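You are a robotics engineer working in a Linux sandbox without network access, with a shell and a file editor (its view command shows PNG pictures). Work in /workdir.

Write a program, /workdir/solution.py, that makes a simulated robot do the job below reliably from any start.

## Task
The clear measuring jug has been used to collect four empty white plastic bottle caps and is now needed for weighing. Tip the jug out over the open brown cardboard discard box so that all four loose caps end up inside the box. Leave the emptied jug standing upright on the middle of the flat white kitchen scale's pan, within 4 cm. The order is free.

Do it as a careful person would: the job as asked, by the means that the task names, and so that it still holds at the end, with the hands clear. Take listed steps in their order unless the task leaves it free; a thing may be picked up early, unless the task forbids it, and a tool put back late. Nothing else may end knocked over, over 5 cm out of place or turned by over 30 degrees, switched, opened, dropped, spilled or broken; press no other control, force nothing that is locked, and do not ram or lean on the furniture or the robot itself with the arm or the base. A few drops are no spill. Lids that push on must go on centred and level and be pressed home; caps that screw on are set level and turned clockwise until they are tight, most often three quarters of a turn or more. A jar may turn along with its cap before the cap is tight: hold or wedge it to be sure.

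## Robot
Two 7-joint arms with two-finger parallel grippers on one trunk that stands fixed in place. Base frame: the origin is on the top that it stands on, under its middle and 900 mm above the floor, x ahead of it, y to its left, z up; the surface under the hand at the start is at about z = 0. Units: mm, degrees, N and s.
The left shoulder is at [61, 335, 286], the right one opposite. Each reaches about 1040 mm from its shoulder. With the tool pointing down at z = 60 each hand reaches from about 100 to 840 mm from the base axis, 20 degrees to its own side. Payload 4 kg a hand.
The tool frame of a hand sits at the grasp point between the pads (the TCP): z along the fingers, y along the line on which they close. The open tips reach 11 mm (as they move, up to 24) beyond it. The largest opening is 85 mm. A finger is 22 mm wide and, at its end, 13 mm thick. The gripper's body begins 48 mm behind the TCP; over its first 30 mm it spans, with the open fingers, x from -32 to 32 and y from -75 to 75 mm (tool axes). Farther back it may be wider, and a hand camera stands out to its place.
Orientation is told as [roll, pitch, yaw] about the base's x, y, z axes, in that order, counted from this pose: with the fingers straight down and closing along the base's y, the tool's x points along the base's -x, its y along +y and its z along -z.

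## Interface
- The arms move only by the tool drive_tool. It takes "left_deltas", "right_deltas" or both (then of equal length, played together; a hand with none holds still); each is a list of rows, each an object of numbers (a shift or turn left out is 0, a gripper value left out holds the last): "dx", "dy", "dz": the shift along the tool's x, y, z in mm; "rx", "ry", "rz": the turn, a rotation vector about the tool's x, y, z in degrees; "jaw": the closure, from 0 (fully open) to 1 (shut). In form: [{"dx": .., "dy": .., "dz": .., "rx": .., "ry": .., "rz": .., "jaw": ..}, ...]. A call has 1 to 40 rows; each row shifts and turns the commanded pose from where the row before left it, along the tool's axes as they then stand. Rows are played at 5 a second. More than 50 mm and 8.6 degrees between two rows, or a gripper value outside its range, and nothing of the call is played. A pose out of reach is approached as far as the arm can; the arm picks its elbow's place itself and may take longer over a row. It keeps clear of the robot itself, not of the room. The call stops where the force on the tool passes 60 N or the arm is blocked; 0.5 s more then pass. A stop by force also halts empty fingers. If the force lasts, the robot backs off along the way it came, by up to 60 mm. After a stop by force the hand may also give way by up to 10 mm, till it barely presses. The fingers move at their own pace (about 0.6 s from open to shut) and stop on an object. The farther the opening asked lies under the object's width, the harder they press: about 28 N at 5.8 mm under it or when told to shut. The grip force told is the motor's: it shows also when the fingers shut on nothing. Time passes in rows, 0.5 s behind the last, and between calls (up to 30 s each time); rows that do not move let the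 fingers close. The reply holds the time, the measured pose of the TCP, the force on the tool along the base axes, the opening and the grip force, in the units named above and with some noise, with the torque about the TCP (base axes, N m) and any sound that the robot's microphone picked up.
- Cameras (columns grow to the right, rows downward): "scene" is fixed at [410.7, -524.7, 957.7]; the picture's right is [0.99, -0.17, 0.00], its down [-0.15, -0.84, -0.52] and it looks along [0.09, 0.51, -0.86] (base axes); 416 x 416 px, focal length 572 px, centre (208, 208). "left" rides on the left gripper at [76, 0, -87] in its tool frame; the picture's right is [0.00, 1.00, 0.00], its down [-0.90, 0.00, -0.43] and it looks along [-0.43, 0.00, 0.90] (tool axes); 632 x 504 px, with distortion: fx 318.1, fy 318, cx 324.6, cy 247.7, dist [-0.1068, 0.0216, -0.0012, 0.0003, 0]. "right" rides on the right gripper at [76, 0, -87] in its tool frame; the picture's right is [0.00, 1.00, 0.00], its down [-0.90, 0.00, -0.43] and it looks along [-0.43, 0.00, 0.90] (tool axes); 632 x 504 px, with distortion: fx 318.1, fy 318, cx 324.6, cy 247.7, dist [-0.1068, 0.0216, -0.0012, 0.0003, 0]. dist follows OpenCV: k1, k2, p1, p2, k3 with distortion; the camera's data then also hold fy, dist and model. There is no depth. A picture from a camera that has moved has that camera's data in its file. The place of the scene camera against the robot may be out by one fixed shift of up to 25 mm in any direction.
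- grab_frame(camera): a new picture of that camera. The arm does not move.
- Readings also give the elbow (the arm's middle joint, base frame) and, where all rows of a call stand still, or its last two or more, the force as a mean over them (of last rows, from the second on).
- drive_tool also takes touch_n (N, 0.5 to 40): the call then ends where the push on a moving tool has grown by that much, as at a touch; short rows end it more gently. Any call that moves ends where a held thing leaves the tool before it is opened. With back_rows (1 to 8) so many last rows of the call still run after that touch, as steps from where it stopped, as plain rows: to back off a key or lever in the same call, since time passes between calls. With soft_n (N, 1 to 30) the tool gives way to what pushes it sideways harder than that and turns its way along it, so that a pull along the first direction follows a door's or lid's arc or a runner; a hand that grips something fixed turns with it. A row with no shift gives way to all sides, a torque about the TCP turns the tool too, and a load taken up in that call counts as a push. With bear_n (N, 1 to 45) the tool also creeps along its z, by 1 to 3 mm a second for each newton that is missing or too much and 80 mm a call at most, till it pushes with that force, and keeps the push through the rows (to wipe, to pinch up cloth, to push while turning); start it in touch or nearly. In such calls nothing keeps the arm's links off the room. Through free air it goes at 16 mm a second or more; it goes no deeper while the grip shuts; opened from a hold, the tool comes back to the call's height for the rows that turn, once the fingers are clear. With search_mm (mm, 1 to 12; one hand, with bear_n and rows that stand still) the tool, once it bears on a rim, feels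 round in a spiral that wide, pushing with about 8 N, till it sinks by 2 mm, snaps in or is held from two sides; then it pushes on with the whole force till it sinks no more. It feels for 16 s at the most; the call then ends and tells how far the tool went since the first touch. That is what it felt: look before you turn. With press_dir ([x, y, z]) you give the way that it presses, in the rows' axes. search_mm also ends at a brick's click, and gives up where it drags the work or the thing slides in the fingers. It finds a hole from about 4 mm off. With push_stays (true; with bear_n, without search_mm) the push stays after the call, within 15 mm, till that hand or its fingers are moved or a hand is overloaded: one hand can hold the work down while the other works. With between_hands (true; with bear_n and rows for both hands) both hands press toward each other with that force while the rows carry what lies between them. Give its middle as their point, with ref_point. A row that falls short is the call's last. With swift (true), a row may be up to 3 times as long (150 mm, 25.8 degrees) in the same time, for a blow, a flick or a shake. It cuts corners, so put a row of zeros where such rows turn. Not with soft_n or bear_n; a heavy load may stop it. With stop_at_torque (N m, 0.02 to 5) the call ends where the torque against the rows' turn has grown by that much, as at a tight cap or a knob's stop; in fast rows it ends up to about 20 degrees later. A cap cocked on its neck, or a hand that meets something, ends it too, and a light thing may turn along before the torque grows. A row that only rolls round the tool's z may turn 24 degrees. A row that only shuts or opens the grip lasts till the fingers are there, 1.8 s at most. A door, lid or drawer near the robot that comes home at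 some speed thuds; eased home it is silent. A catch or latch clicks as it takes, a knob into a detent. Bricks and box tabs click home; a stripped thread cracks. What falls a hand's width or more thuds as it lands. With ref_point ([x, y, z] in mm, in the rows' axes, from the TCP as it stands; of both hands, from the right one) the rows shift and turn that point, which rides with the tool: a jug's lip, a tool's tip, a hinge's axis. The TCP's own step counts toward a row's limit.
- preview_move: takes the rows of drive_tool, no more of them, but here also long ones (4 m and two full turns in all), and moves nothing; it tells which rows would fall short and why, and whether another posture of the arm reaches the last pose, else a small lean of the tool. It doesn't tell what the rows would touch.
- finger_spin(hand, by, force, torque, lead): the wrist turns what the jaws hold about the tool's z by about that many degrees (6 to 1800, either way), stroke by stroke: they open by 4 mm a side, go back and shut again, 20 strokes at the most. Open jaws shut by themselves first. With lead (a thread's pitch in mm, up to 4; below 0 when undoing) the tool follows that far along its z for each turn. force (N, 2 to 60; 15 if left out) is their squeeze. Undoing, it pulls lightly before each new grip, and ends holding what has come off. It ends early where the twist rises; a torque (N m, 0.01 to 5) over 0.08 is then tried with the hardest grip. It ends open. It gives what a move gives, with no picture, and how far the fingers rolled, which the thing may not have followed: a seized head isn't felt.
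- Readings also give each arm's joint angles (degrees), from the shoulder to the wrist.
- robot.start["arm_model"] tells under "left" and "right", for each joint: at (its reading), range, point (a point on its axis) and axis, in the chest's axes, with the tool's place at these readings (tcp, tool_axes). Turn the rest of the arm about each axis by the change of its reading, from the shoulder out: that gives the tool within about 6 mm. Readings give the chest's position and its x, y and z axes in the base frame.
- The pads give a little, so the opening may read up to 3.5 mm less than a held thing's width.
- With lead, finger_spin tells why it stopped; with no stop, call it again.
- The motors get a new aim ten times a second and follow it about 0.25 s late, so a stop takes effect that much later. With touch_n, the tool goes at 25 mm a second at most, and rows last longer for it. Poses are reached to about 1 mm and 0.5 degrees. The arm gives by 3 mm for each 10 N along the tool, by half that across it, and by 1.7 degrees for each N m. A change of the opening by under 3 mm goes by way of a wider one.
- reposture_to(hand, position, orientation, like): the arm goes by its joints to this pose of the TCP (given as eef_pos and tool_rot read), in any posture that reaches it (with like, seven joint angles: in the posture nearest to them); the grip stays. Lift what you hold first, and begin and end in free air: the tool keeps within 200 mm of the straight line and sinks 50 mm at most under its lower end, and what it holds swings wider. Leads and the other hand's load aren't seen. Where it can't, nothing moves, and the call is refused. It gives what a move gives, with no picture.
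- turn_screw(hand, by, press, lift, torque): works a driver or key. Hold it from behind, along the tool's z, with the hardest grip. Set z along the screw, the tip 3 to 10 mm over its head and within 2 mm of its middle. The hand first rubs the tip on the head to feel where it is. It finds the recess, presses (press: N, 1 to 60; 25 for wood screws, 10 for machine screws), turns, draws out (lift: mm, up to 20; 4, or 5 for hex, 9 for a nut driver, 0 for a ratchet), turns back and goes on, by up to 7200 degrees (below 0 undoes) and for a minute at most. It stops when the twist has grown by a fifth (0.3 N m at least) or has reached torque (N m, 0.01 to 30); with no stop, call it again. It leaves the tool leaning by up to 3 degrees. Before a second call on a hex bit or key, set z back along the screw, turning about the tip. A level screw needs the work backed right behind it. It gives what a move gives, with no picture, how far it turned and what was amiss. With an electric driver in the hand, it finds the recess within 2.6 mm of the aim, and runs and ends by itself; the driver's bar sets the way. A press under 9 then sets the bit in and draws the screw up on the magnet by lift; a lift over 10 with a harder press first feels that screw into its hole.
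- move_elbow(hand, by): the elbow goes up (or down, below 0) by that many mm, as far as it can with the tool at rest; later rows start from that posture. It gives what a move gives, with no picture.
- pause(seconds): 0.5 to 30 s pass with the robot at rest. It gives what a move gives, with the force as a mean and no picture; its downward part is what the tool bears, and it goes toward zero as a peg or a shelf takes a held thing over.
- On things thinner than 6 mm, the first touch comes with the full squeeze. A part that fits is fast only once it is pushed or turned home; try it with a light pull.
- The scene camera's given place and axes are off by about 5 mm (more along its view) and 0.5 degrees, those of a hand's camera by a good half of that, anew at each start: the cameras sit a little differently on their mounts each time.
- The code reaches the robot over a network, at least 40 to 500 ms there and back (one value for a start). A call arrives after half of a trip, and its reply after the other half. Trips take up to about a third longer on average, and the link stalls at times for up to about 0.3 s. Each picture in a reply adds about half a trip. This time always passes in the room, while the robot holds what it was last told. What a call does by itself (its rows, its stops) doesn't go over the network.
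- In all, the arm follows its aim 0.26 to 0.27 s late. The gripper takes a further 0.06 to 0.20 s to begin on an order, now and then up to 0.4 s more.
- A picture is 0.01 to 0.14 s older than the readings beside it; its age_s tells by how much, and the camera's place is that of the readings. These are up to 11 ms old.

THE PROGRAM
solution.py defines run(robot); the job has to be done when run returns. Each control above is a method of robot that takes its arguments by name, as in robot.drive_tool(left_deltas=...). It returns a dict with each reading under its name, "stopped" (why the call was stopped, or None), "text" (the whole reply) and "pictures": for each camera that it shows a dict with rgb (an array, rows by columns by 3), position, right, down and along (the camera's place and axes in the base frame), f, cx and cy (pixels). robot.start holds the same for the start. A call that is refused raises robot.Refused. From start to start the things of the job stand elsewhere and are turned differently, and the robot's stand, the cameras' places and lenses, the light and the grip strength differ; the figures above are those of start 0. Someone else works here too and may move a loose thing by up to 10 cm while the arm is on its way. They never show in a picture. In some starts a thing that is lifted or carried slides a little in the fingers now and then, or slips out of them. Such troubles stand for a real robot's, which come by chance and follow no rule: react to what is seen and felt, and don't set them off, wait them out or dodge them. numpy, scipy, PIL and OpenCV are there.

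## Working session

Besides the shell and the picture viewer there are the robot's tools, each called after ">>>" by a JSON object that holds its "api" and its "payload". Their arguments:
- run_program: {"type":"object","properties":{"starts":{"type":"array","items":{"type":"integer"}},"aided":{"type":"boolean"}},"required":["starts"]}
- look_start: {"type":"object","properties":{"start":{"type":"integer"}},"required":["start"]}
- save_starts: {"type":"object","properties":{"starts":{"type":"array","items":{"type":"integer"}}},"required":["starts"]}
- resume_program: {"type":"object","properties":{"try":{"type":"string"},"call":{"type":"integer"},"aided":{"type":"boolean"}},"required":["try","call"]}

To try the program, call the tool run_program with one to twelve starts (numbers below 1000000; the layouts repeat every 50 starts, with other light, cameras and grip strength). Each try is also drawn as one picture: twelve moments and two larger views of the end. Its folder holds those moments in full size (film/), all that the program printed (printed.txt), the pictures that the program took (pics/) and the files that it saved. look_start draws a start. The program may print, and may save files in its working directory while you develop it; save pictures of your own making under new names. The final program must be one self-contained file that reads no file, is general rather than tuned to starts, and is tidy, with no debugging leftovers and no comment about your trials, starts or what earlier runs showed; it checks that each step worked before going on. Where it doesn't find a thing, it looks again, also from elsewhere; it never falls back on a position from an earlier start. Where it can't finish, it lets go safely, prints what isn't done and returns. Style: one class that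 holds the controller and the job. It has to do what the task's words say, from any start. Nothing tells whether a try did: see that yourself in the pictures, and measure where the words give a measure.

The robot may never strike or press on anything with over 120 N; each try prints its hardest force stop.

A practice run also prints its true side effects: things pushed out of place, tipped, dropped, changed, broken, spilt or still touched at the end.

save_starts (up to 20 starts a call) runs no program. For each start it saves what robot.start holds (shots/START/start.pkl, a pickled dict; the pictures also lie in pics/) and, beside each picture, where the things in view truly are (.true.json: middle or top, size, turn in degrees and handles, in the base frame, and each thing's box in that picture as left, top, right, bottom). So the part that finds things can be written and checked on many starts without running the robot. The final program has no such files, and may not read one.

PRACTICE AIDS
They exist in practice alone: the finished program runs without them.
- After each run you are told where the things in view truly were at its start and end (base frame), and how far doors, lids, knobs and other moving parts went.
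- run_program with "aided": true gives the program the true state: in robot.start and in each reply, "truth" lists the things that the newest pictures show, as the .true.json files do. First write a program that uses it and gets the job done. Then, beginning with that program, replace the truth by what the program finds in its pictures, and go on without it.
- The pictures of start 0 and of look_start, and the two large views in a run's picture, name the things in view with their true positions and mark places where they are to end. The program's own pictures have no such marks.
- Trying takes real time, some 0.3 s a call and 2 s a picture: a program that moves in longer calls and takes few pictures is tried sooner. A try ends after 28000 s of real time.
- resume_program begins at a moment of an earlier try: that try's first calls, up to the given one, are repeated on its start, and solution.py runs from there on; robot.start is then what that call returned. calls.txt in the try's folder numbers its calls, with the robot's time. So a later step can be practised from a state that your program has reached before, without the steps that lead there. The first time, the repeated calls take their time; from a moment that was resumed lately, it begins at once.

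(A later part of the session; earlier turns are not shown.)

```bash
cd /workdir/dev; cat sol.py
```

```text
"""Tip the bottle caps from the measuring jug into the discard box and stand the jug on the scale.

The right hand pinches the jug's wall from above and does the work; the left hand keeps out of
the way and lends its camera. Lengths are in mm and angles in degrees, in the base frame.
"""
from collections import namedtuple

import cv2
import numpy as np
from scipy import fft
from scipy.spatial.transform import Rotation, Slerp

# The things
CAPS = 4
CAP_RADIUS, CAP_TOP = 19.5, 20.5
JUG_HEIGHT, RIM_RADIUS, FOOT_RADIUS = 145.0, 60.0, 40.3
BOX_HEIGHT, BOX_SIZE = 150.0, np.array([260.0, 180.0])
PAN_HEIGHT = 18.0

# The part of the shelf that is searched, as a grid
GRID = 2.0
SHELF_X, SHELF_Y = np.arange(160.0, 780.0, GRID), np.arange(-420.0, 600.0, GRID)

# The grip, from the middle of the jug's mouth; the hand leans as the wall does
GRIP_POINT = np.array([0.0, -56.5, -30.0])
GRIP_LEAN = 4.0
JAW_OPEN, JAW_SHUT = 0.4, 1.0
WALL_WIDTHS = (1.2, 9.0)

# The way of the jug's mouth. It is tipped part of the way before it goes over the box, which
# keeps the wrist bent and the elbow up; the caps stay put until the jug is past level.
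CARRY_HEIGHT = 335.0
TURNING_PLACE = np.array([400.0, -40.0, CARRY_HEIGHT])
POUR_HEADING = 85.0
POUR_YAW = POUR_HEADING - 270.0
CARRY_TILT, LEVEL_TILT, POUR_TILT = 75.0, 92.0, 122.0
SHAKE = 30.0

# Where the right hand, and the left hand's camera, look from
SEARCH_PLACES = ((420, -30, 430), (400, 70, 400), (420, -200, 430), (330, -30, 400))
WATCH_PLACES = ((400, 400, 680), (350, 340, 700), (460, 360, 700))
WATCH_TARGET = (330, 270, 100)

# Joint angles that hold the elbows high, clear of the furniture
SEARCH_POSTURE = [38, 22, 0, 55, 0, 102, 140]
TURNING_POSTURE = [57, 27, 18, 71, -6, 85, -45]
WATCH_POSTURE = [-28, 0, 0, 60, -20, 105, 20]

PLACING_TOLERANCE = 22.0
ATTEMPTS = 8

DOWN = np.diag([-1.0, 1.0, -1.0])
UP = np.array([0.0, 0.0, 1.0])

Match = namedtuple("Match", "score place yaw")
Box = namedtuple("Box", "place size yaw")


class JugJob:
    """The controller of both arms, the eyes and the job itself."""

    def __init__(self, robot):
        self.robot = robot
        self.state = robot.start
        self.scale = None
        self.box = None
        self.taken_from = None
        self.failed_sides = []
        self.holding = False
        self.pours = 0
        self.emptied = False
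        self.boxed = 0
        self.build_models()

    # ------------------------------------------------------------------ the job

    def run(self):
        """Work until the job is done, starting over from a safe pose after each setback."""
        for _ in range(ATTEMPTS):
            if self.attempt(self.work):
                self.report()
                return
            self.attempt(self.withdraw)
        self.attempt(self.give_up)
        if not self.emptied:
            print("Not done: the caps are not all tipped into the box.")
        print("Not done: the emptied jug does not stand on the middle of the scale.")

    def attempt(self, step):
        try:
            step()
        except (RuntimeError, self.robot.Refused) as setback:
            print(f"Setback: {setback}")
            return False
        return True

    def work(self):
        """Do whatever is still to be done; a step that did not work raises RuntimeError."""
        if not self.holding:
            self.box = self.find_box()
            jug = self.find_jug()
            if self.emptied and self.on_pan(jug):
                return
            self.pick_up(jug)
        if not self.emptied:
            self.pour()
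            self.check_pour()
        self.put_on_scale()

    def pick_up(self, jug):
        """Pinch the wall clear of handle and spout, looking again at each stage, and lift."""
        jug, handle = self.find_handle(jug)
        side = self.grip_side(jug, handle)
        turn = self.turn("z", side + 90)
        self.swing([jug[0], jug[1], CARRY_HEIGHT], side + 90)
        self.reach([(jug + (JUG_HEIGHT + 75) * UP, turn)], jaw=JAW_OPEN)
        jug = self.confirm_jug(self.look("right"), jug, 12)
        touched = self.reach([(jug + JUG_HEIGHT * UP, turn)], step=10, touch_n=6)
        self.confirm_jug(self.look("right"), jug, 10)
        self.failed_sides.append(side)
        if touched:
            raise RuntimeError("the fingers met something on their way down to the jug")
        self.grip(JAW_SHUT)
        self.taken_from = jug, side + 90
        self.holding = True
        self.check_grip()
        self.failed_sides.clear()
        self.reach([(jug + (JUG_HEIGHT + 30) * UP, turn)], step=10)
        self.reach([([jug[0], jug[1], CARRY_HEIGHT], turn)])

    def pour(self):
        """Tip the jug over the middle of the box, gripped side up, shake it and right it again."""
        self.swing(TURNING_PLACE, POUR_YAW)
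        self.reposture("right", *self.pose("right"), TURNING_POSTURE)
        self.reach([(TURNING_PLACE, self.tipped(CARRY_TILT))])
        self.box = self.find_box()
        before = self.look("left")
        self.reach([self.pouring_pose(CARRY_TILT)])
        if self.box_moved(before, self.look("left")):
            raise RuntimeError("the box has moved")
        self.reach([self.pouring_pose(tilt) for tilt in np.linspace(CARRY_TILT, LEVEL_TILT, 4)])
        self.reach([self.pouring_pose(tilt) for tilt in np.linspace(LEVEL_TILT, POUR_TILT, 7)],
                   turn_step=2)
        self.play("right", [{"dz": SHAKE * way} for way in (0, 1, -1, 1, -1, 1, -1, 0, 0, 0)])
        self.pours += 1
        self.withdraw()

    def pouring_pose(self, tilt):
        """The jug's pose with its lip over the box and its foot above the bottles beside it."""
        foot_drop = JUG_HEIGHT * np.cos(np.radians(tilt))
        lip = (self.box.place + self.turn("z", POUR_HEADING) @ [35, 0, 0]
               + (BOX_HEIGHT + 50 + max(0.0, 40 + foot_drop)) * UP)
        return lip + self.tipped(tilt) @ [0, -RIM_RADIUS, 0], self.tipped(tilt)

    def check_pour(self):
        """Count the caps in the box; a short count calls for a second pour.

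        Caps may hide each other, so if the count is still short, a look into the jug decides.
        """
        self.swing(self.above_scale(), POUR_YAW)
        self.boxed = self.count_boxed()
        if self.boxed < CAPS and self.pours < 2:
            raise RuntimeError(f"only {self.boxed} caps show in the box")
        self.check_empty(self.look("right"), self.jug_pose()[0] - JUG_HEIGHT * UP)

    def check_empty(self, picture, jug):
        self.emptied = self.boxed >= CAPS or not self.see_cap(picture, jug)
        if not self.emptied:
            raise RuntimeError("a cap is still in the jug")

    def put_on_scale(self):
        """Stand the jug on the pan's middle, then see that it is there and empty."""
        self.swing(self.above_scale(), POUR_YAW)
        self.scale = self.find_scale()
        pan = self.scale.place
        self.swing([pan[0], pan[1], CARRY_HEIGHT], POUR_YAW)
        self.reach([(pan + (JUG_HEIGHT + 40) * UP, self.tipped(0))])
        seen = self.see_scale(self.look("right"), self.scale)
        if seen and np.linalg.norm(seen.place - pan) > 15:
            self.scale = seen
            raise RuntimeError("the scale has moved")
        self.set_down(pan)
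        picture = self.look("right")
        self.scale = self.see_scale(picture, self.scale) or self.scale
        jug = self.confirm_jug(picture, pan, 100)
        self.check_empty(picture, jug)
        if not self.on_pan(jug):
            raise RuntimeError("the jug stands off the middle of the pan")

    def set_down(self, place):
        """Lower the upright jug until it touches, let go and lift the hand out of it."""
        turn = self.jug_pose()[1]
        if not self.reach([(place + (JUG_HEIGHT - 12) * UP, turn)], step=4, touch_n=3):
            raise RuntimeError("the jug found nothing to stand on")
        self.holding = False
        self.withdraw()

    def withdraw(self):
        """Bring the right hand, with or without the jug, upright to the carrying height."""
        if not self.holding:
            self.grip(JAW_OPEN)
        mouth, turn = self.jug_pose()
        above = [mouth[0], mouth[1], max(mouth[2], CARRY_HEIGHT)]
        tilt = np.degrees(np.arccos(np.clip(turn[2, 2], -1, 1)))
        if tilt < 20:
            self.reach([(above, turn)])
        else:
            turn = self.tipped(min(tilt, CARRY_TILT + 5))
            self.reach([(above, turn), (TURNING_PLACE, turn)])
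            self.reach([(TURNING_PLACE, self.tipped(0))])

    def give_up(self):
        """Put the jug back as it stood when it was taken."""
        if self.holding:
            place, yaw = self.taken_from
            self.swing([place[0], place[1], CARRY_HEIGHT], yaw)
            self.set_down(place)

    def report(self):
        if self.boxed >= CAPS:
            print("Done: the four caps are in the box and the empty jug stands on the scale.")
        else:
            print("The jug is empty and stands on the scale. Of the caps tipped into the box, "
                  f"only {self.boxed} can be told apart.")

    def above_scale(self):
        """A place beside the pan's middle from which the camera sees the scale past the jug."""
        return np.array([self.scale.place[0], self.scale.place[1] + 40, CARRY_HEIGHT])

    def on_pan(self, jug):
        return np.linalg.norm(jug - self.scale.place) < PLACING_TOLERANCE

    def grip_side(self, jug, handle):
        """The bearing of the piece of wall to pinch, within the range of the wrist."""
        beside_bottles = jug[1] < self.scale.place[1] + 60
        wanted = POUR_YAW - 90 if beside_bottles else -90

        def cost(side):
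            knuckle = jug + self.turn("z", side) @ [110, 0, 0]
            blocked = self.inside(knuckle, self.box.place, self.box.size / 2 + 20, self.box.yaw)
            if handle is not None:
                from_handle = abs((side - handle + 180) % 360 - 180)
                blocked = blocked or not 50 <= from_handle <= 120
            failures = sum(abs(side - failed) < 35 for failed in self.failed_sides)
            return blocked, failures, abs(side - wanted)

        return min(range(-300, -69, 5), key=cost)

    # ------------------------------------------------------------------ searching

    def find_jug(self):
        """The foot of the standing jug; the scale is looked for along with it."""
        for place in SEARCH_PLACES:
            self.reposture("right", place, DOWN, SEARCH_POSTURE)
            picture = self.look("right")
            self.scale = self.see_scale(picture) or self.scale
            jug = self.see_jug(picture) if self.scale else None
            if jug is not None:
                return jug
        raise RuntimeError(f"no {'standing jug' if self.scale else 'scale'} is in sight")

    def find_handle(self, jug):
        """The jug's foot and the bearing of its handle (None if it does not show), from above."""
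        for shift, yaw in (([0, 0, 340], 0), ([-25, -76, 400], -90)):
            self.hover(jug + shift, yaw)
            picture = self.look("right")
            jug = self.confirm_jug(picture, jug, 30)
            match = self.match(picture, self.rim_model, jug, (6, 6), range(0, 360, 5), 1.0)
            if match.score > 0.48:
                return jug, match.yaw
        return jug, None

    def confirm_jug(self, picture, expected, tolerance):
        jug = self.see_jug(picture, expected)
        if jug is None or np.linalg.norm(jug - expected) > tolerance:
            raise RuntimeError("the jug is not where it was expected")
        return jug

    def find_scale(self):
        """Look for the scale with the jug in the hand."""
        start = self.jug_pose()[0]
        for shift in ([0, 0, 0], [0, 80, 50], [-60, -40, 60]):
            self.swing(start + shift, POUR_YAW)
            picture = self.look("right")
            scale = self.see_scale(picture, self.scale) or self.see_scale(picture)
            if scale:
                return scale
        raise RuntimeError("the scale is not in sight")

    def find_box(self):
        for place in WATCH_PLACES:
            self.watch(place)
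            box = self.see_box(self.look("left"))
            if box:
                return box
        raise RuntimeError("the box is not in sight")

    def count_boxed(self):
        """How many caps the box holds at least, seen from above."""
        count = 0
        for shift in ([0, 0, 0], [-50, 30, 0]):
            place = self.box.place + shift + 520 * UP
            self.drive("left", [self.camera_pose(place, self.box.place - [60, 0, 0])])
            count = max(count, self.see_boxed(self.look("left")))
            if count >= CAPS:
                break
        self.watch(WATCH_PLACES[0])
        return count

    # ------------------------------------------------------------------ seeing

    def see_jug(self, picture, near=None):
        """The jug is told by the caps on its floor and the dark ring that shows under its foot."""
        centre, reach = self.search_area(near)
        least = 0.72 if near is None else 0.62
        found = []
        for height in (0.0, PAN_HEIGHT):
            match = self.match(picture, self.jug_model, centre + height * UP, reach,
                               range(0, 90, 10), 1.5)
            on_scale = self.inside(match.place, self.scale.place, (100, 85), self.scale.yaw)
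            in_box = self.inside(match.place, self.box.place, self.box.size / 2, self.box.yaw)
            if match.score > least and on_scale == (height > 0) and not in_box:
                found.append(match)
        return max(found, key=lambda match: match.score).place if found else None

    def see_cap(self, picture, jug):
        """Whether a cap lies on the floor of the upright jug."""
        return self.match(picture, self.cap_model, jug, (33, 33), [0], 1.5).score > 0.6

    def see_scale(self, picture, last=None):
        """The middle of the pan: anywhere on the shelf, or near where it was last seen."""
        centre, reach = self.search_area(last.place if last else None)
        yaws = last.yaw + np.arange(-28, 29, 4) if last else range(0, 360, 4)
        cell, least = (2.0, 0.44) if last else (3.0, 0.56)
        match = self.match(picture, self.scale_model, centre + PAN_HEIGHT * UP, reach, yaws, cell)
        return match if match.score > least else None

    def see_box(self, picture):
        """The box's footprint: what looks like cardboard both at its foot and at its rim."""
        footprint = self.cardboard(picture, 0.0) & self.cardboard(picture, BOX_HEIGHT)
        footprint = cv2.morphologyEx(footprint, cv2.MORPH_OPEN, np.ones((7, 7), np.uint8))
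        for contour in cv2.findContours(footprint, cv2.RETR_EXTERNAL, cv2.CHAIN_APPROX_SIMPLE)[0]:
            points = np.float32([SHELF_X[contour[:, 0, 1]], SHELF_Y[contour[:, 0, 0]]]).T
            middle, size, yaw = cv2.minAreaRect(points)
            if size[0] < size[1]:
                size, yaw = size[::-1], yaw + 90
            if np.all(np.abs(size - BOX_SIZE) < 30):
                return Box(np.array([*middle, 0.0]), np.array(size), yaw)
        return None

    def box_moved(self, before, after):
        """Whether cardboard shows near the box where there was none; the arm hides the rest."""
        old = cv2.dilate(self.cardboard(before, BOX_HEIGHT), np.ones((9, 9), np.uint8))
        near = self.inside(self.shelf_grid(), self.box.place, self.box.size / 2 + 110, self.box.yaw)
        new = np.uint8((self.cardboard(after, BOX_HEIGHT) > old) & near)
        return cv2.erode(new, np.ones((3, 3), np.uint8)).sum() * GRID ** 2 > 600

    def see_boxed(self, picture):
        """Each colourless patch on the box's floor takes a least number of caps to cover."""
        box = self.see_box(picture) or self.box
        warmth = self.top_view(picture, self.tints(picture)[0], SHELF_X, SHELF_Y, CAP_TOP)[0]
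        floor = self.inside(self.shelf_grid(), box.place, box.size / 2, box.yaw)
        white = np.uint8((warmth < 0.6 * np.median(warmth[floor])) & floor)
        areas = cv2.connectedComponentsWithStats(white)[2][1:, cv2.CC_STAT_AREA] * GRID ** 2
        covers = areas / (np.pi * CAP_RADIUS ** 2)
        return int(np.ceil(covers[(covers > 0.25) & (covers < CAPS + 1.5)] / 1.35).sum())

    def cardboard(self, picture, height):
        warmth, green = self.tints(picture)
        brown = np.float32((warmth > 0.3) & (green > -0.1) & (green < 0.15))
        view, seen = self.top_view(picture, brown, SHELF_X, SHELF_Y, height)
        return np.uint8(seen & (view > 0.5))

    def tints(self, picture):
        """Red against blue, and green against both, with the bare shelf taken as grey."""
        logs = np.log(cv2.GaussianBlur(np.float32(picture["rgb"]), (0, 0), 1) + 2)
        view, seen = self.top_view(picture, logs, SHELF_X[::4], SHELF_Y[::4], 0.0)
        light = view[seen].mean(axis=1)
        logs -= np.median(view[seen][light >= np.median(light)], axis=0)
        red, green, blue = np.moveaxis(logs, 2, 0)
        return red - blue, green - (red + blue) / 2

    # ------------------------------------------------------------------ outlines

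    def build_models(self):
        """A model is a list of (height, signed, weight, outline).

        An outline is two rows of complex numbers: points, and the ways in which the picture
        gets lighter there. An outline that is not signed matches an edge of either sense.
        """
        arc, line, join = self.arc, self.line, np.hstack
        top = CAP_RADIUS - 1
        unlike_glare = join([arc(top - 6.5), arc(top + 6.5)])
        self.cap_model = [(CAP_TOP, True, 1.0, arc(top, inward=True)),
                          (CAP_TOP, True, 0.8, unlike_glare)]
        caps = join([arc(top, CAP_RADIUS * (1 + 1j) * 1j ** k, inward=True) for k in range(4)])
        foot = join([arc(FOOT_RADIUS - 2.3, inward=True), arc(FOOT_RADIUS + 2.3)])
        self.jug_model = [(CAP_TOP, True, 1.0, caps), (1.0, True, 1.0, foot)]
        spout = RIM_RADIUS * np.exp(1j * np.radians(142))
        rim = join([arc(RIM_RADIUS, span=(-142, 142)), line(spout, -73 + 3j),
                    line(-73 - 3j, spout.conjugate())])
        handle = join([line(62 - 11.5j, 98 - 11.5j), line(98 + 11.5j, 62 + 11.5j)])
        self.rim_model = [(JUG_HEIGHT, True, 0.5, rim), (JUG_HEIGHT - 13, True, 0.5, handle)]
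        display_and_key = join([self.oblong(-116, -91, 30, 0), arc(9, -103 - 55j)])
        self.scale_model = [(0.0, False, 0.6, self.oblong(-128, 92, 85, 20)),
                            (0.0, True, 0.4, display_and_key)]

    @staticmethod
    def arc(radius, centre=0j, span=(0, 360), inward=False):
        count = int(np.radians(span[1] - span[0]) * radius)
        way = np.exp(1j * np.radians(np.linspace(*span, count, endpoint=False)))
        return np.stack([centre + radius * way, -way if inward else way])

    @staticmethod
    def line(start, end):
        points = np.linspace(start, end, int(abs(end - start)))
        return np.stack([points, np.full(points.shape, -1j * (end - start) / abs(end - start))])

    def oblong(self, near, far, half_width, radius):
        side = half_width - radius
        corners = [complex(far - radius, side), complex(near + radius, side),
                   complex(near + radius, -side), complex(far - radius, -side)]
        parts = []
        for k, corner in enumerate(corners):
            out = radius * 1j ** (k + 1)
            parts += [self.arc(radius, corner, (90 * k, 90 * k + 90)),
                      self.line(corner + out, corners[(k + 1) % 4] + out)]
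        return np.hstack(parts)

    def match(self, picture, model, centre, reach, yaws, cell):
        """The place and turn, on the level of centre, where a model best fits the edges."""
        margin = int(max(np.abs(outline[0]).max() for *_, outline in model) / cell) + 3
        counts = [2 * int(extent / cell) + 1 for extent in reach]
        shape = [fft.next_fast_len(count + 2 * margin) for count in counts]
        xs, ys = (middle + cell * (np.arange(size) - count // 2 - margin)
                  for middle, size, count in zip(centre, shape, counts))
        spectra = [fft.fft2(self.edges(picture, xs, ys, centre[2] + height) ** (1 if signed else 2))
                   for height, signed, _, _ in model]
        best = Match(-1.0, centre, 0.0)
        for yaw in yaws:
            total = 0
            for (_, signed, weight, outline), spectrum in zip(model, spectra):
                points, ways = outline * np.exp(1j * np.radians(yaw))
                cells = tuple(np.rint([points.real / cell, points.imag / cell]).astype(int))
                kernel = np.zeros(shape, np.complex64)
                np.add.at(kernel, cells, ways ** (1 if signed else 2) * weight / len(points))
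                total = total + spectrum * fft.fft2(kernel).conj()
            scores = fft.ifft2(total).real[margin:margin + counts[0], margin:margin + counts[1]]
            i, j = np.unravel_index(scores.argmax(), scores.shape)
            if scores[i, j] > best.score:
                place = np.array([xs[margin + i], ys[margin + j], centre[2]])
                best = Match(float(scores[i, j]), place, float(yaw))
        return best

    def edges(self, picture, xs, ys, height):
        """The gradient of a top view as complex numbers: near 1 at an edge, near 0 in the grain."""
        grey = np.log(np.float32(picture["rgb"]).mean(axis=2) + 8)
        view, seen = self.top_view(picture, grey, xs, ys, height)
        view = cv2.GaussianBlur(view, (0, 0), 0.9)
        gradient = cv2.Sobel(view, cv2.CV_32F, 0, 1) + 1j * cv2.Sobel(view, cv2.CV_32F, 1, 0)
        grain = 2.5 * np.median(np.abs(gradient[seen])) if seen.any() else 1.0
        return np.complex64(seen * gradient / np.hypot(np.abs(gradient), grain + 1e-4))

    @staticmethod
    def top_view(picture, image, xs, ys, height):
        """An image resampled on a level grid, and which of the cells the camera sees."""
        points = np.stack(np.broadcast_arrays(xs[:, None], ys[None, :], height), axis=-1)
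        axes = np.transpose([picture["right"], picture["down"], picture["along"]])
        x, y, depth = np.moveaxis(np.float32((points - picture["position"]) @ axes), 2, 0)
        x, y = x / np.maximum(depth, 1), y / np.maximum(depth, 1)
        k1, k2, p1, p2, k3 = picture.get("dist", (0, 0, 0, 0, 0))
        r2 = np.minimum(x * x + y * y, 4)
        radial = 1 + r2 * (k1 + r2 * (k2 + r2 * k3))
        u = picture["cx"] + picture["f"] * (x * radial + 2 * p1 * x * y + p2 * (r2 + 2 * x * x))
        v = picture["cy"] + picture.get("fy", picture["f"]) * (
            y * radial + 2 * p2 * x * y + p1 * (r2 + 2 * y * y))
        seen = (r2 < 4) & (u > 1) & (v > 1) & (u < image.shape[1] - 2) & (v < image.shape[0] - 2)
        view = cv2.remap(image, np.float32(u), np.float32(v), cv2.INTER_CUBIC,
                         borderMode=cv2.BORDER_REPLICATE)
        return view, seen

    @staticmethod
    def search_area(near):
        """Middle and half size of the whole shelf, or of the surroundings of a place."""
        if near is None:
            middle = np.array([SHELF_X.mean(), SHELF_Y.mean(), 0.0])
            return middle, (np.ptp(SHELF_X) / 2, np.ptp(SHELF_Y) / 2)
        return np.array([near[0], near[1], 0.0]), (130, 130)

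    @staticmethod
    def shelf_grid():
        return np.stack(np.broadcast_arrays(SHELF_X[:, None], SHELF_Y[None, :], 0.0), axis=-1)

    def inside(self, points, middle, half_size, yaw):
        local = (points - middle) @ self.turn("z", yaw)
        return np.all(np.abs(local[..., :2]) < half_size, axis=-1)

    def look(self, camera):
        return self.robot.grab_frame(camera=camera)["pictures"][camera]

    # ------------------------------------------------------------------ moving

    @staticmethod
    def turn(axes, angles):
        return Rotation.from_euler(axes, angles, degrees=True).as_matrix()

    def tipped(self, tilt):
        """The jug's rotation when it is tipped with its gripped side on top."""
        return self.turn("zyz", [POUR_YAW - POUR_HEADING, -tilt, POUR_HEADING])

    def pose(self, hand):
        rotation = self.turn("xyz", self.state[f"{hand}_tool_rot"]) @ DOWN
        return np.array(self.state[f"{hand}_eef_pos"], float), rotation

    def jug_pose(self):
        """The mouth and rotation of a jug that sits in the right hand as it was gripped."""
        position, rotation = self.pose("right")
        turn = rotation @ DOWN @ self.turn("x", -GRIP_LEAN)
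        return position - turn @ GRIP_POINT, turn

    def yaws_to(self, yaw):
        """Stages of a turn of the right hand about the vertical that the wrist can follow."""
        now = (self.state["right_tool_rot"][2] + 290) % 360 - 290
        return np.linspace(now, yaw, 5)[1:]

    def hover(self, position, yaw):
        """Move the empty right hand, pointing straight down."""
        positions = np.linspace(self.pose("right")[0], position, 5)[1:]
        self.drive("right", [(place, self.turn("z", angle) @ DOWN)
                             for place, angle in zip(positions, self.yaws_to(yaw))])

    def swing(self, mouth, yaw):
        """Carry the upright jug to a place, and turn it there."""
        stages = [(mouth, self.turn("z", angle)) for angle in self.yaws_to(yaw)]
        self.reach([(mouth, self.jug_pose()[1])] + stages)

    def reach(self, jug_poses, **options):
        """Move the right hand through these (mouth, rotation) poses of the jug."""
        lean = self.turn("x", GRIP_LEAN) @ DOWN
        poses = [(mouth + turn @ GRIP_POINT, turn @ lean) for mouth, turn in jug_poses]
        touched = self.drive("right", poses, **options)
        if not touched and np.linalg.norm(self.pose("right")[0] - poses[-1][0]) > 20:
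            raise RuntimeError("the right hand fell short of its aim")
        return touched

    def watch(self, place):
        """Hold the left camera high over the shelf, out of the right arm's way."""
        position, rotation = self.camera_pose(place, WATCH_TARGET)
        if np.linalg.norm(position - self.pose("left")[0]) > 10:
            self.reposture("left", position, rotation, WATCH_POSTURE)

    def reposture(self, hand, position, rotation, like):
        """Bring a hand to a pose by its joints, in the posture nearest to these joint angles."""
        angles = Rotation.from_matrix(rotation @ DOWN).as_euler("xyz", degrees=True)
        self.state = self.robot.reposture_to(hand=hand, position=[float(x) for x in position],
                                             orientation=angles.tolist(), like=like)
        self.check_grip()
        if self.state["stopped"]:
            raise RuntimeError(f"the {hand} arm was stopped: {self.state['stopped']}")

    def camera_pose(self, place, target):
        """The left hand's pose that puts its camera at place, facing target, its top edge ahead."""
        mount = self.robot.start["pictures"]["left"]
        position = np.array(self.robot.start["left_eef_pos"])
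        rotation = self.turn("xyz", self.robot.start["left_tool_rot"]) @ DOWN
        offset = rotation.T @ (mount["position"] - position)
        mount_axes = rotation.T @ np.transpose([mount["right"], mount["down"], mount["along"]])
        along = np.subtract(target, place) / np.linalg.norm(np.subtract(target, place))
        right = np.cross(along, [1, 0, 0]) / np.linalg.norm(along[1:])
        rotation = np.transpose([right, np.cross(along, right), along]) @ mount_axes.T
        return place - rotation @ offset, rotation

    def drive(self, hand, poses, step=35, turn_step=7, jaw=None, **options):
        """Move a hand through these (position, rotation) poses; tell whether a touch ended it."""
        positions, rotations = zip(self.pose(hand), *poses)
        positions, rotations = np.array(positions), Rotation.from_matrix(np.array(rotations))
        shifts = np.linalg.norm(np.diff(positions, axis=0), axis=1) / step
        turns = np.degrees((rotations[:-1].inv() * rotations[1:]).magnitude()) / turn_step
        marks = np.append(0, np.cumsum(np.maximum(shifts, turns) + 1e-6))
        times = np.linspace(0, marks[-1], int(np.ceil(marks[-1])) + 1)
        positions = np.transpose([np.interp(times, marks, axis) for axis in positions.T])
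        rotations = Slerp(marks, rotations)(times)
        steps = np.hstack([rotations[:-1].inv().apply(np.diff(positions, axis=0)),
                           (rotations[:-1].inv() * rotations[1:]).as_rotvec(degrees=True)])
        rows = [dict(zip(("dx", "dy", "dz", "rx", "ry", "rz"), row)) for row in steps.tolist()]
        if jaw is not None:
            rows[0]["jaw"] = jaw
        return self.play(hand, rows, **options)

    def play(self, hand, rows, **options):
        """Play rows on a hand; a stop is a setback unless it is the touch that was asked for."""
        for first in range(0, len(rows), 40):
            deltas = {f"{hand}_deltas": rows[first:first + 40]}
            self.state = self.robot.drive_tool(**deltas, **options)
            self.check_grip()
            if self.state["stopped"]:
                if "touch_n" in options:
                    return True
                raise RuntimeError(f"the {hand} arm was stopped: {self.state['stopped']}")
        return False

    def grip(self, jaw):
        self.state = self.robot.drive_tool(right_deltas=[{"jaw": jaw}])

    def check_grip(self):
        """Make sure of the jug in the hand; a doubtful opening is read again once it is steady."""
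        def pinched(state):
            return WALL_WIDTHS[0] < state["right_width"] < WALL_WIDTHS[1]

        if self.holding and not pinched(self.state) and not pinched(self.robot.pause(seconds=1)):
            self.holding = False
            raise RuntimeError("the jug's wall is not between the fingers")


def run(robot):
    JugJob(robot).run()
```

```bash
cd /workdir; cat runs/020_start38037/trace.txt | cut -c1-220; cat runs/020_start38037/printed.txt; cat dev/tail.py; cat dev/lk.py
```

```text
rep:watch<find_box l t 7.2 [355, 377, 576] Fz -0.4 w 85.2 0.0 q [-22, -7, 6, 66, -20, 108, 18] el 704
 look 0 left
    see_box Box(place=array([471.5, 217.6,   0. ]), size=array([261.3, 189.6]), yaw=85.30131530761719)
rep:find_jug<work r t 9.6 [420, -30, 430] Fz -0.4 w 85.4 0.0 q [38, 23, -4, 55, 1, 102, 139] el 673
 look 1 right
    scale_model 0.80 [ 445. -256.   18.] 0.0
    jug_model 0.90 [524.5 -41.5   0. ] 20.0
    jug_model 0.86 [517. -40.  18.] 20.0
find_handle<pick_up r t 13.3 [525, -43, 342] Fz -1.0 w 85.4 0.1 q [30, 34, -4, 54, 2, 92, 147] el 637
 look 2 right
    jug_model 1.00 [524.5 -40.    0. ] 20.0
    jug_model 0.84 [521.5 -40.   18. ] 20.0
    rim_model 0.63 [523.5 -39.    0. ] 205.0
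    grip_side -90
pick_up<work r t 15.2 [524, -94, 306] Fz -1.4 w 85.4 0.0 q [23, 28, -3, 70, -2, 80, 155] el 656
pick_up<work r t 16.6 [524, -98, 191] Fz 0.3 w 51.1 0.0 q [22, 33, -3, 83, -2, 62, 157] el 639
 look 3 right
    jug_model 0.84 [524.5 -40.    0. ] 20.0
    jug_model 0.67 [518.5 -44.5  18. ] 20.0
pick_up<work r t 20.6 [524, -96, 112] Fz -0.4 w 51.1 0.0 q [22, 39, -4, 89, -2, 50, 156] el 611
 look 4 right
    jug_model 0.70 [524.5 -38.5   0. ] 20.0
    jug_model 0.45 [515.5 -44.5  18. ] 20.0
grip r t 22.4 [524, -95, 113] Fz -0.5 w 4.6 27.4 q [22, 39, -4, 89, -2, 51, 156] el 611
pick_up<work r t 23.8 [524, -97, 144] Fz -1.9 w 4.6 26.9 q [23, 36, -3, 87, -2, 55, 156] el 626
pick_up<work r t 25.4 [522, -97, 305] Fz -1.4 w 4.6 26.9 q [23, 28, -3, 70, -3, 80, 156] el 656
pour<work r t 32.1 [407, 16, 304] Fz -0.9 w 4.6 27.3 q [57, 28, 18, 71, -6, 85, -45] el 659
rep:pour<work r t 33.0 [407, 16, 304] Fz -2.0 w 4.6 27.3 q [57, 28, 18, 71, -6, 85, -45] el 660
pour<work r t 35.8 [405, 2, 382] Fz -2.3 w 4.6 27.4 q [19, 12, 14, 121, -84, 71, 40] el 695
 look 5 left
    see_box Box(place=array([471.6, 218.4,   0. ]), size=array([260.5, 189.8]), yaw=85.46223449707031)
 look 6 left
pour<work r t 39.7 [479, 313, 383] Fz -2.9 w 4.6 27.0 q [45, 36, 6, 81, -95, 44, 20] el 629
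 look 7 left
    box_moved False
pour<work r t 42.0 [476, 281, 352] Fz -1.9 w 4.6 26.8 q [43, 42, 8, 96, -125, 64, 53] el 600
pour<work r t 45.9 [471, 216, 315] Fz -1.5 w 4.6 26.7 q [34, 64, -2, 98, -134, 105, 77] el 466 heard: thud, thud, thud
pour<work r t 48.5 [471, 215, 316] Fz -2.2 w 4.6 26.8 q [33, 64, -3, 98, -134, 104, 78] el 466
withdraw<pour r t 52.0 [406, 1, 386] Fz -1.5 w 4.6 27.2 q [15, 15, 12, 122, -89, 76, 46] el 693
withdraw<pour r t 55.1 [403, 17, 304] Fz -1.2 w 4.6 27.2 q [55, 27, 15, 72, -4, 84, -47] el 657
check_pour<work r t 57.0 [452, -160, 305] Fz -1.4 w 4.6 27.4 q [38, 18, 18, 85, -2, 79, -26] el 685
count_boxed<check_pour l t 59.0 [425, 218, 415] Fz -0.4 w 85.2 0.0 q [-12, -3, -32, 92, 5, 73, -21] el 708
 look 8 left
    see_box Box(place=array([477.9, 213.2,   0. ]), size=array([251.5, 175.4]), yaw=85.42607879638672)
    see_boxed 3
count_boxed<check_pour l t 60.4 [388, 244, 410] Fz -0.2 w 85.2 0.1 q [-14, -16, -22, 104, -6, 65, -8] el 694
 look 9 left
    see_box Box(place=array([472.6, 213.1,   0. ]), size=array([251.7, 183.5]), yaw=85.03025817871094)
    see_boxed 3
rep:watch<count_boxed l t 63.6 [355, 377, 576] Fz -0.5 w 85.2 0.0 q [-23, -7, 5, 66, -20, 108, 18] el 705
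withdraw<attempt r t 64.5 [452, -160, 305] Fz 0.0 w 4.6 27.1 q [38, 19, 18, 85, -2, 79, -26] el 685
pour<work r t 66.5 [403, 14, 306] Fz -1.1 w 4.6 26.8 q [55, 27, 14, 72, -4, 85, -46] el 661
rep:pour<work r t 67.5 [403, 15, 306] Fz -1.4 w 4.6 27.3 q [58, 27, 19, 72, -6, 85, -45] el 658
pour<work r t 70.3 [404, 3, 382] Fz -2.1 w 4.6 27.3 q [20, 12, 15, 121, -85, 72, 40] el 696
 look 10 left
    see_box Box(place=array([472.5, 218.1,   0. ]), size=array([260.1, 188.6]), yaw=85.51539611816406)
 look 11 left
pour<work r t 74.1 [482, 312, 383] Fz -2.2 w 4.6 26.3 q [46, 36, 7, 81, -95, 44, 19] el 626
 look 12 left
    box_moved False
pour<work r t 75.9 [478, 279, 352] Fz -1.3 w 4.6 26.9 q [42, 42, 8, 96, -125, 65, 53] el 596
pour<work r t 80.5 [471, 217, 315] Fz -1.8 w 4.6 26.1 q [34, 64, -2, 98, -134, 104, 77] el 468
pour<work r t 83.1 [471, 217, 315] Fz -2.7 w 4.6 27.3 q [34, 64, -2, 98, -134, 104, 77] el 468
withdraw<pour r t 86.7 [403, -3, 385] Fz -1.0 w 4.6 26.9 q [15, 15, 13, 124, -89, 77, 47] el 693
withdraw<pour r t 89.9 [406, 20, 306] Fz -1.6 w 4.6 26.8 q [55, 28, 15, 70, -4, 85, -47] el 657
check_pour<work r t 91.8 [452, -160, 304] Fz -2.3 w 4.6 26.6 q [39, 18, 18, 86, -2, 79, -26] el 687
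count_boxed<check_pour l t 93.9 [425, 216, 414] Fz 0.0 w 85.2 0.0 q [-9, -3, -30, 92, 5, 73, -22] el 706
 look 13 left
    see_box Box(place=array([477.7, 213.7,   0. ]), size=array([252.6, 175. ]), yaw=85.36454010009766)
    see_boxed 3
count_boxed<check_pour l t 95.4 [391, 244, 410] Fz 0.3 w 85.2 0.1 q [-15, -15, -23, 104, -6, 66, -8] el 694
 look 14 left
    see_box Box(place=array([473.2, 213.3,   0. ]), size=array([251.3, 182.7]), yaw=85.46223449707031)
    see_boxed 3
rep:watch<count_boxed l t 98.7 [356, 377, 576] Fz 0.1 w 85.2 0.0 q [-22, -7, 6, 66, -20, 108, 18] el 703
 look 15 right
    cap_model 0.45 [ 475.1 -227.4  189.3] 0.0
put_on_scale<work r t 100.5 [449, -160, 305] Fz -2.0 w 4.0 27.2 q [39, 18, 18, 86, -2, 79, -26] el 684
find_scale<put_on_scale r t 101.4 [449, -160, 306] Fz -0.7 w 4.0 27.3 q [38, 18, 18, 86, -2, 79, -26] el 689
 look 16 right
    scale_model 0.75 [ 453. -256.   18.] 0.0
put_on_scale<work r t 102.8 [458, -200, 305] Fz -1.2 w 4.0 26.8 q [34, 17, 19, 87, -2, 78, -21] el 689
put_on_scale<work r t 104.2 [459, -201, 174] Fz -1.0 w 4.0 26.8 q [34, 25, 18, 102, -5, 56, -19] el 666
 look 17 right
    scale_model 0.58 [ 451. -256.   18.] 0.0
set_down<put_on_scale r t 107.8 [456, -201, 131] Fz -1.6 w 4.0 27.2 q [33, 28, 17, 106, -6, 48, -18] el 656 stopped in row 13 (right hand): the force on the tool changed by as much as was asked; the commanded pose now li
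grip r t 109.2 [456, -201, 131] Fz 0.6 w 51.3 0.0 q [33, 28, 17, 106, -6, 48, -18] el 655
withdraw<set_down r t 110.9 [456, -201, 305] Fz -0.1 w 51.3 0.1 q [34, 17, 18, 88, -1, 78, -21] el 691
 look 18 right
    scale_model 0.80 [ 453. -254.   18.] 0.0
    jug_model 0.58 [ 451.5 -257.5    0. ] 20.0
    jug_model 0.83 [ 456. -256.   18.] 20.0
    cap_model 1.19 [ 481.5 -265.    18. ] 0.0
grip r t 112.3 [457, -201, 304] Fz 0.1 w 51.3 0.1 q [34, 17, 19, 88, -1, 78, -21] el 685
withdraw<attempt r t 113.2 [457, -201, 305] Fz 0.1 w 51.3 0.1 q [34, 17, 19, 88, -1, 78, -21] el 685
 look 19 left
    see_box Box(place=array([471.8, 218. ,   0. ]), size=array([259.8, 188.8]), yaw=85.2363510131836)
rep:find_jug<work r t 122.3 [420, -30, 430] Fz -0.6 w 51.3 0.0 q [38, 23, -4, 55, 2, 102, 139] el 674
 look 20 right
    scale_model 0.80 [ 442. -256.   18.] 0.0
    jug_model 0.78 [ 449.5 -265.     0. ] 20.0
    jug_model 0.92 [ 446.5 -257.5   18. ] 20.0
find_handle<pick_up r t 127.2 [446, -258, 359] Fz 0.0 w 51.3 0.0 q [12, 11, 2, 85, 0, 84, 170] el 697
 look 21 right
    jug_model 0.65 [ 449.5 -256.     0. ] 20.0
    jug_model 0.99 [ 445. -256.   18.] 20.0
    rim_model 0.38 [ 447. -262.   18.] 30.0
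find_handle<pick_up r t 131.2 [420, -331, 416] Fz -0.5 w 51.3 0.1 q [10, 6, 13, 80, -2, 94, 92] el 704
 look 22 right
    jug_model 0.69 [ 451. -250.    0.] 20.0
    jug_model 0.95 [ 449.5 -250.    18. ] 20.0
    rim_model 0.38 [ 452.5 -249.    18. ] 25.0
    grip_side -275
pick_up<work r t 136.2 [454, -193, 305] Fz 0.2 w 51.3 0.0 q [34, 17, 17, 87, -1, 78, -22] el 686
pick_up<work r t 137.4 [455, -193, 207] Fz -0.1 w 51.3 0.1 q [33, 22, 16, 99, -2, 61, -22] el 676
 look 23 right
    jug_model 0.47 [ 446.5 -262.     0. ] 30.0
    jug_model 0.82 [ 455.5 -256.    18. ] 30.0
pick_up<work r t 141.4 [458, -201, 132] Fz -0.1 w 51.3 0.2 q [31, 28, 15, 106, -4, 48, -20] el 656
 look 24 right
    jug_model 0.44 [ 443.5 -263.5    0. ] 30.0
    jug_model 0.80 [ 455.5 -256.    18. ] 20.0
grip r t 143.0 [458, -201, 132] Fz 0.1 w 3.1 25.5 q [31, 28, 14, 106, -4, 48, -20] el 654
pick_up<work r t 144.5 [462, -201, 163] Fz -2.1 w 3.1 26.0 q [31, 26, 15, 103, -4, 54, -20] el 666
pick_up<work r t 146.1 [461, -200, 307] Fz -2.1 w 3.1 25.8 q [32, 18, 15, 86, -1, 79, -21] el 688
pour<work r t 148.9 [408, 16, 306] Fz -1.5 w 3.1 26.2 q [53, 28, 11, 71, -3, 85, -48] el 655
rep:pour<work r t 150.8 [408, 16, 306] Fz -2.1 w 3.1 25.7 q [56, 28, 17, 71, -5, 85, -45] el 656
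pour<work r t 153.6 [403, 4, 381] Fz -1.2 w 3.1 25.6 q [22, 12, 17, 121, -85, 72, 40] el 695
 look 25 left
    see_box Box(place=array([471.6, 218.3,   0. ]), size=array([260.1, 188.7]), yaw=85.16958618164062)
 look 26 left
pour<work r t 156.9 [480, 314, 383] Fz -2.4 w 3.1 25.5 q [45, 36, 6, 81, -94, 44, 19] el 624
 look 27 left
    box_moved False
pour<work r t 158.5 [478, 277, 353] Fz -2.2 w 3.1 25.9 q [42, 42, 7, 96, -124, 65, 54] el 597
pour<work r t 162.3 [471, 217, 314] Fz -1.9 w 3.1 25.2 q [34, 64, -3, 98, -134, 104, 77] el 467 heard: thud
pour<work r t 165.0 [470, 217, 315] Fz -1.3 w 3.1 25.5 q [34, 64, -3, 98, -134, 104, 78] el 469
withdraw<pour r t 168.4 [403, -1, 385] Fz -2.1 w 3.1 25.8 q [16, 15, 14, 123, -89, 76, 46] el 689
withdraw<pour r t 171.5 [405, 17, 306] Fz -2.1 w 3.1 25.2 q [54, 28, 13, 71, -4, 85, -47] el 658
check_pour<work r t 173.3 [448, -162, 305] Fz -1.7 w 3.1 25.9 q [39, 18, 19, 86, -2, 79, -26] el 686
count_boxed<check_pour l t 176.1 [426, 221, 414] Fz -0.2 w 85.2 0.0 q [-9, -4, -28, 93, 5, 72, -20] el 705
 look 28 left
    see_box Box(place=array([477.7, 212.8,   0. ]), size=array([251.6, 174.9]), yaw=85.33314514160156)
    see_boxed 4
rep:watch<count_boxed l t 179.2 [355, 378, 576] Fz -0.6 w 85.2 0.1 q [-26, -6, 4, 66, -20, 108, 19] el 702
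 look 29 right
put_on_scale<work r t 180.2 [447, -158, 306] Fz -0.6 w 3.1 25.5 q [40, 18, 18, 86, -2, 79, -27] el 684
find_scale<put_on_scale r t 181.1 [446, -158, 307] Fz -1.3 w 3.1 26.1 q [40, 17, 18, 87, -2, 78, -26] el 688
 look 30 right
    scale_model 0.74 [ 452. -254.   18.] 0.0
put_on_scale<work r t 182.4 [457, -197, 305] Fz -0.9 w 3.1 25.9 q [35, 17, 20, 87, -2, 78, -21] el 687
put_on_scale<work r t 183.9 [455, -199, 171] Fz -2.2 w 3.1 25.7 q [33, 25, 18, 103, -4, 55, -20] el 667
 look 31 right
    scale_model 0.64 [ 452. -256.   18.] 0.0
set_down<put_on_scale r t 187.3 [457, -196, 133] Fz -2.0 w 3.1 25.9 q [34, 29, 18, 105, -7, 49, -18] el 656 stopped in row 12 (right hand): the force on the tool changed by as much as was asked; the commanded pose now li
grip r t 188.7 [458, -196, 133] Fz 1.0 w 51.0 0.1 q [34, 29, 18, 105, -7, 49, -18] el 655
withdraw<set_down r t 190.5 [459, -196, 305] Fz 0.6 w 51.0 0.1 q [35, 17, 19, 87, -2, 78, -21] el 688
 look 32 right
    scale_model 0.80 [ 452. -254.   18.] 0.0
    jug_model 0.48 [ 453.5 -254.     0. ] 70.0
    jug_model 0.98 [ 458. -251.   18.] 70.0
Setback: only 3 caps show in the box
Setback: a cap is still in the jug
Done: the four caps are in the box and the empty jug stands on the scale.


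# ---- development wrapper
import pickle, time
np.set_printoptions(precision=1, suppress=True, linewidth=200)
class Dev(JugJob):
    def __init__(s, robot):
        s.f = open('trace.txt', 'w'); s.log = []; super().__init__(robot)
    def t(s, *a): print(*a, file=s.f, flush=True)
    def who(s):
        import sys
        f = sys._getframe(2); names = []
        while f and len(names) < 2:
            if f.f_code.co_name not in ('reach', 'hover', 'swing', 'drive', 'w', '<listcomp>'): names.append(f.f_code.co_name)
            f = f.f_back
        return '<'.join(names)
    def show(s, tag, h='right'):
        r = s.state
        ex = [l[:200] for l in r['text'].split('\n') if not l.startswith(('left_', 'right_', 'chest', 'time_s', 'left joints', 'right joints', 'stops so'))]
        s.t(tag, h[0], 't', r['time_s'], np.round(r[h+'_eef_pos']).astype(int).tolist(), 'Fz', r[h+'_contact_force'][2], 'w', r[h+'_width'], r[h+'_grasp_force'], 'q', np.round(r[h+'_joint angles']).astype(int).tolist(), 'el', round(r[h+'_elbow'][2]), *ex)
    def play(s, hand, poses, **k):
        tag = s.who()
        try: return super().play(hand, poses, **k)
        finally: s.show(tag, hand)
    def reposture(s, hand, *a):
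        tag = 'rep:' + s.who()
        try: return super().reposture(hand, *a)
        finally: s.show(tag, hand)
    def grip(s, jaw): super().grip(jaw); s.show('grip')
    def look(s, c):
        r = s.robot.grab_frame(camera=c); p = r['pictures'][c]; s.log.append((s.who(), c, p, r.get('truth'))); s.t(' look', len(s.log)-1, c)
        return p
    def match(s, picture, model, *a):
        m = super().match(picture, model, *a)
        s.t('   ', [k for k, v in vars(s).items() if v is model][0], '%.2f' % m.score, m.place, m.yaw); return m
for _n in ('see_box', 'box_moved', 'see_boxed', 'grip_side'):
    def _w(n):
        def w(s, *a):
            r = getattr(JugJob, n)(s, *a); s.t('   ', n, r); return r
        return w
    setattr(Dev, _n, _w(_n))
def run(robot):
    j = Dev(robot)
    try: j.run()
    finally: pickle.dump(j.log, open('looks.pkl', 'wb'))
import sys
from common import *
ims=[]
for a in sys.argv[1:]:
    r,ks=a.split(':'); L=pickle.load(open(f'../runs/{r}/looks.pkl','rb'))
    for k in ks.split(','):
        w,c,p,_=L[int(k)]; im=cv2.resize(stretch(p['rgb'],0.5,99.8),(474,378),interpolation=cv2.INTER_AREA)
        cv2.putText(im,f'{r} {k} {w}',(3,14),0,0.45,(255,0,0),1); ims.append(im)
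while len(ims)%3: ims.append(ims[0]*0)
cv2.imwrite('z.png',np.vstack([np.hstack(ims[i:i+3]) for i in range(0,len(ims),3)])[:,:,::-1])
```

```bash
cd /workdir/dev; python lk.py 020_start38037:2,4,8,13,15,16,17,18,21,24,28,32
```

```text
(no output)
```

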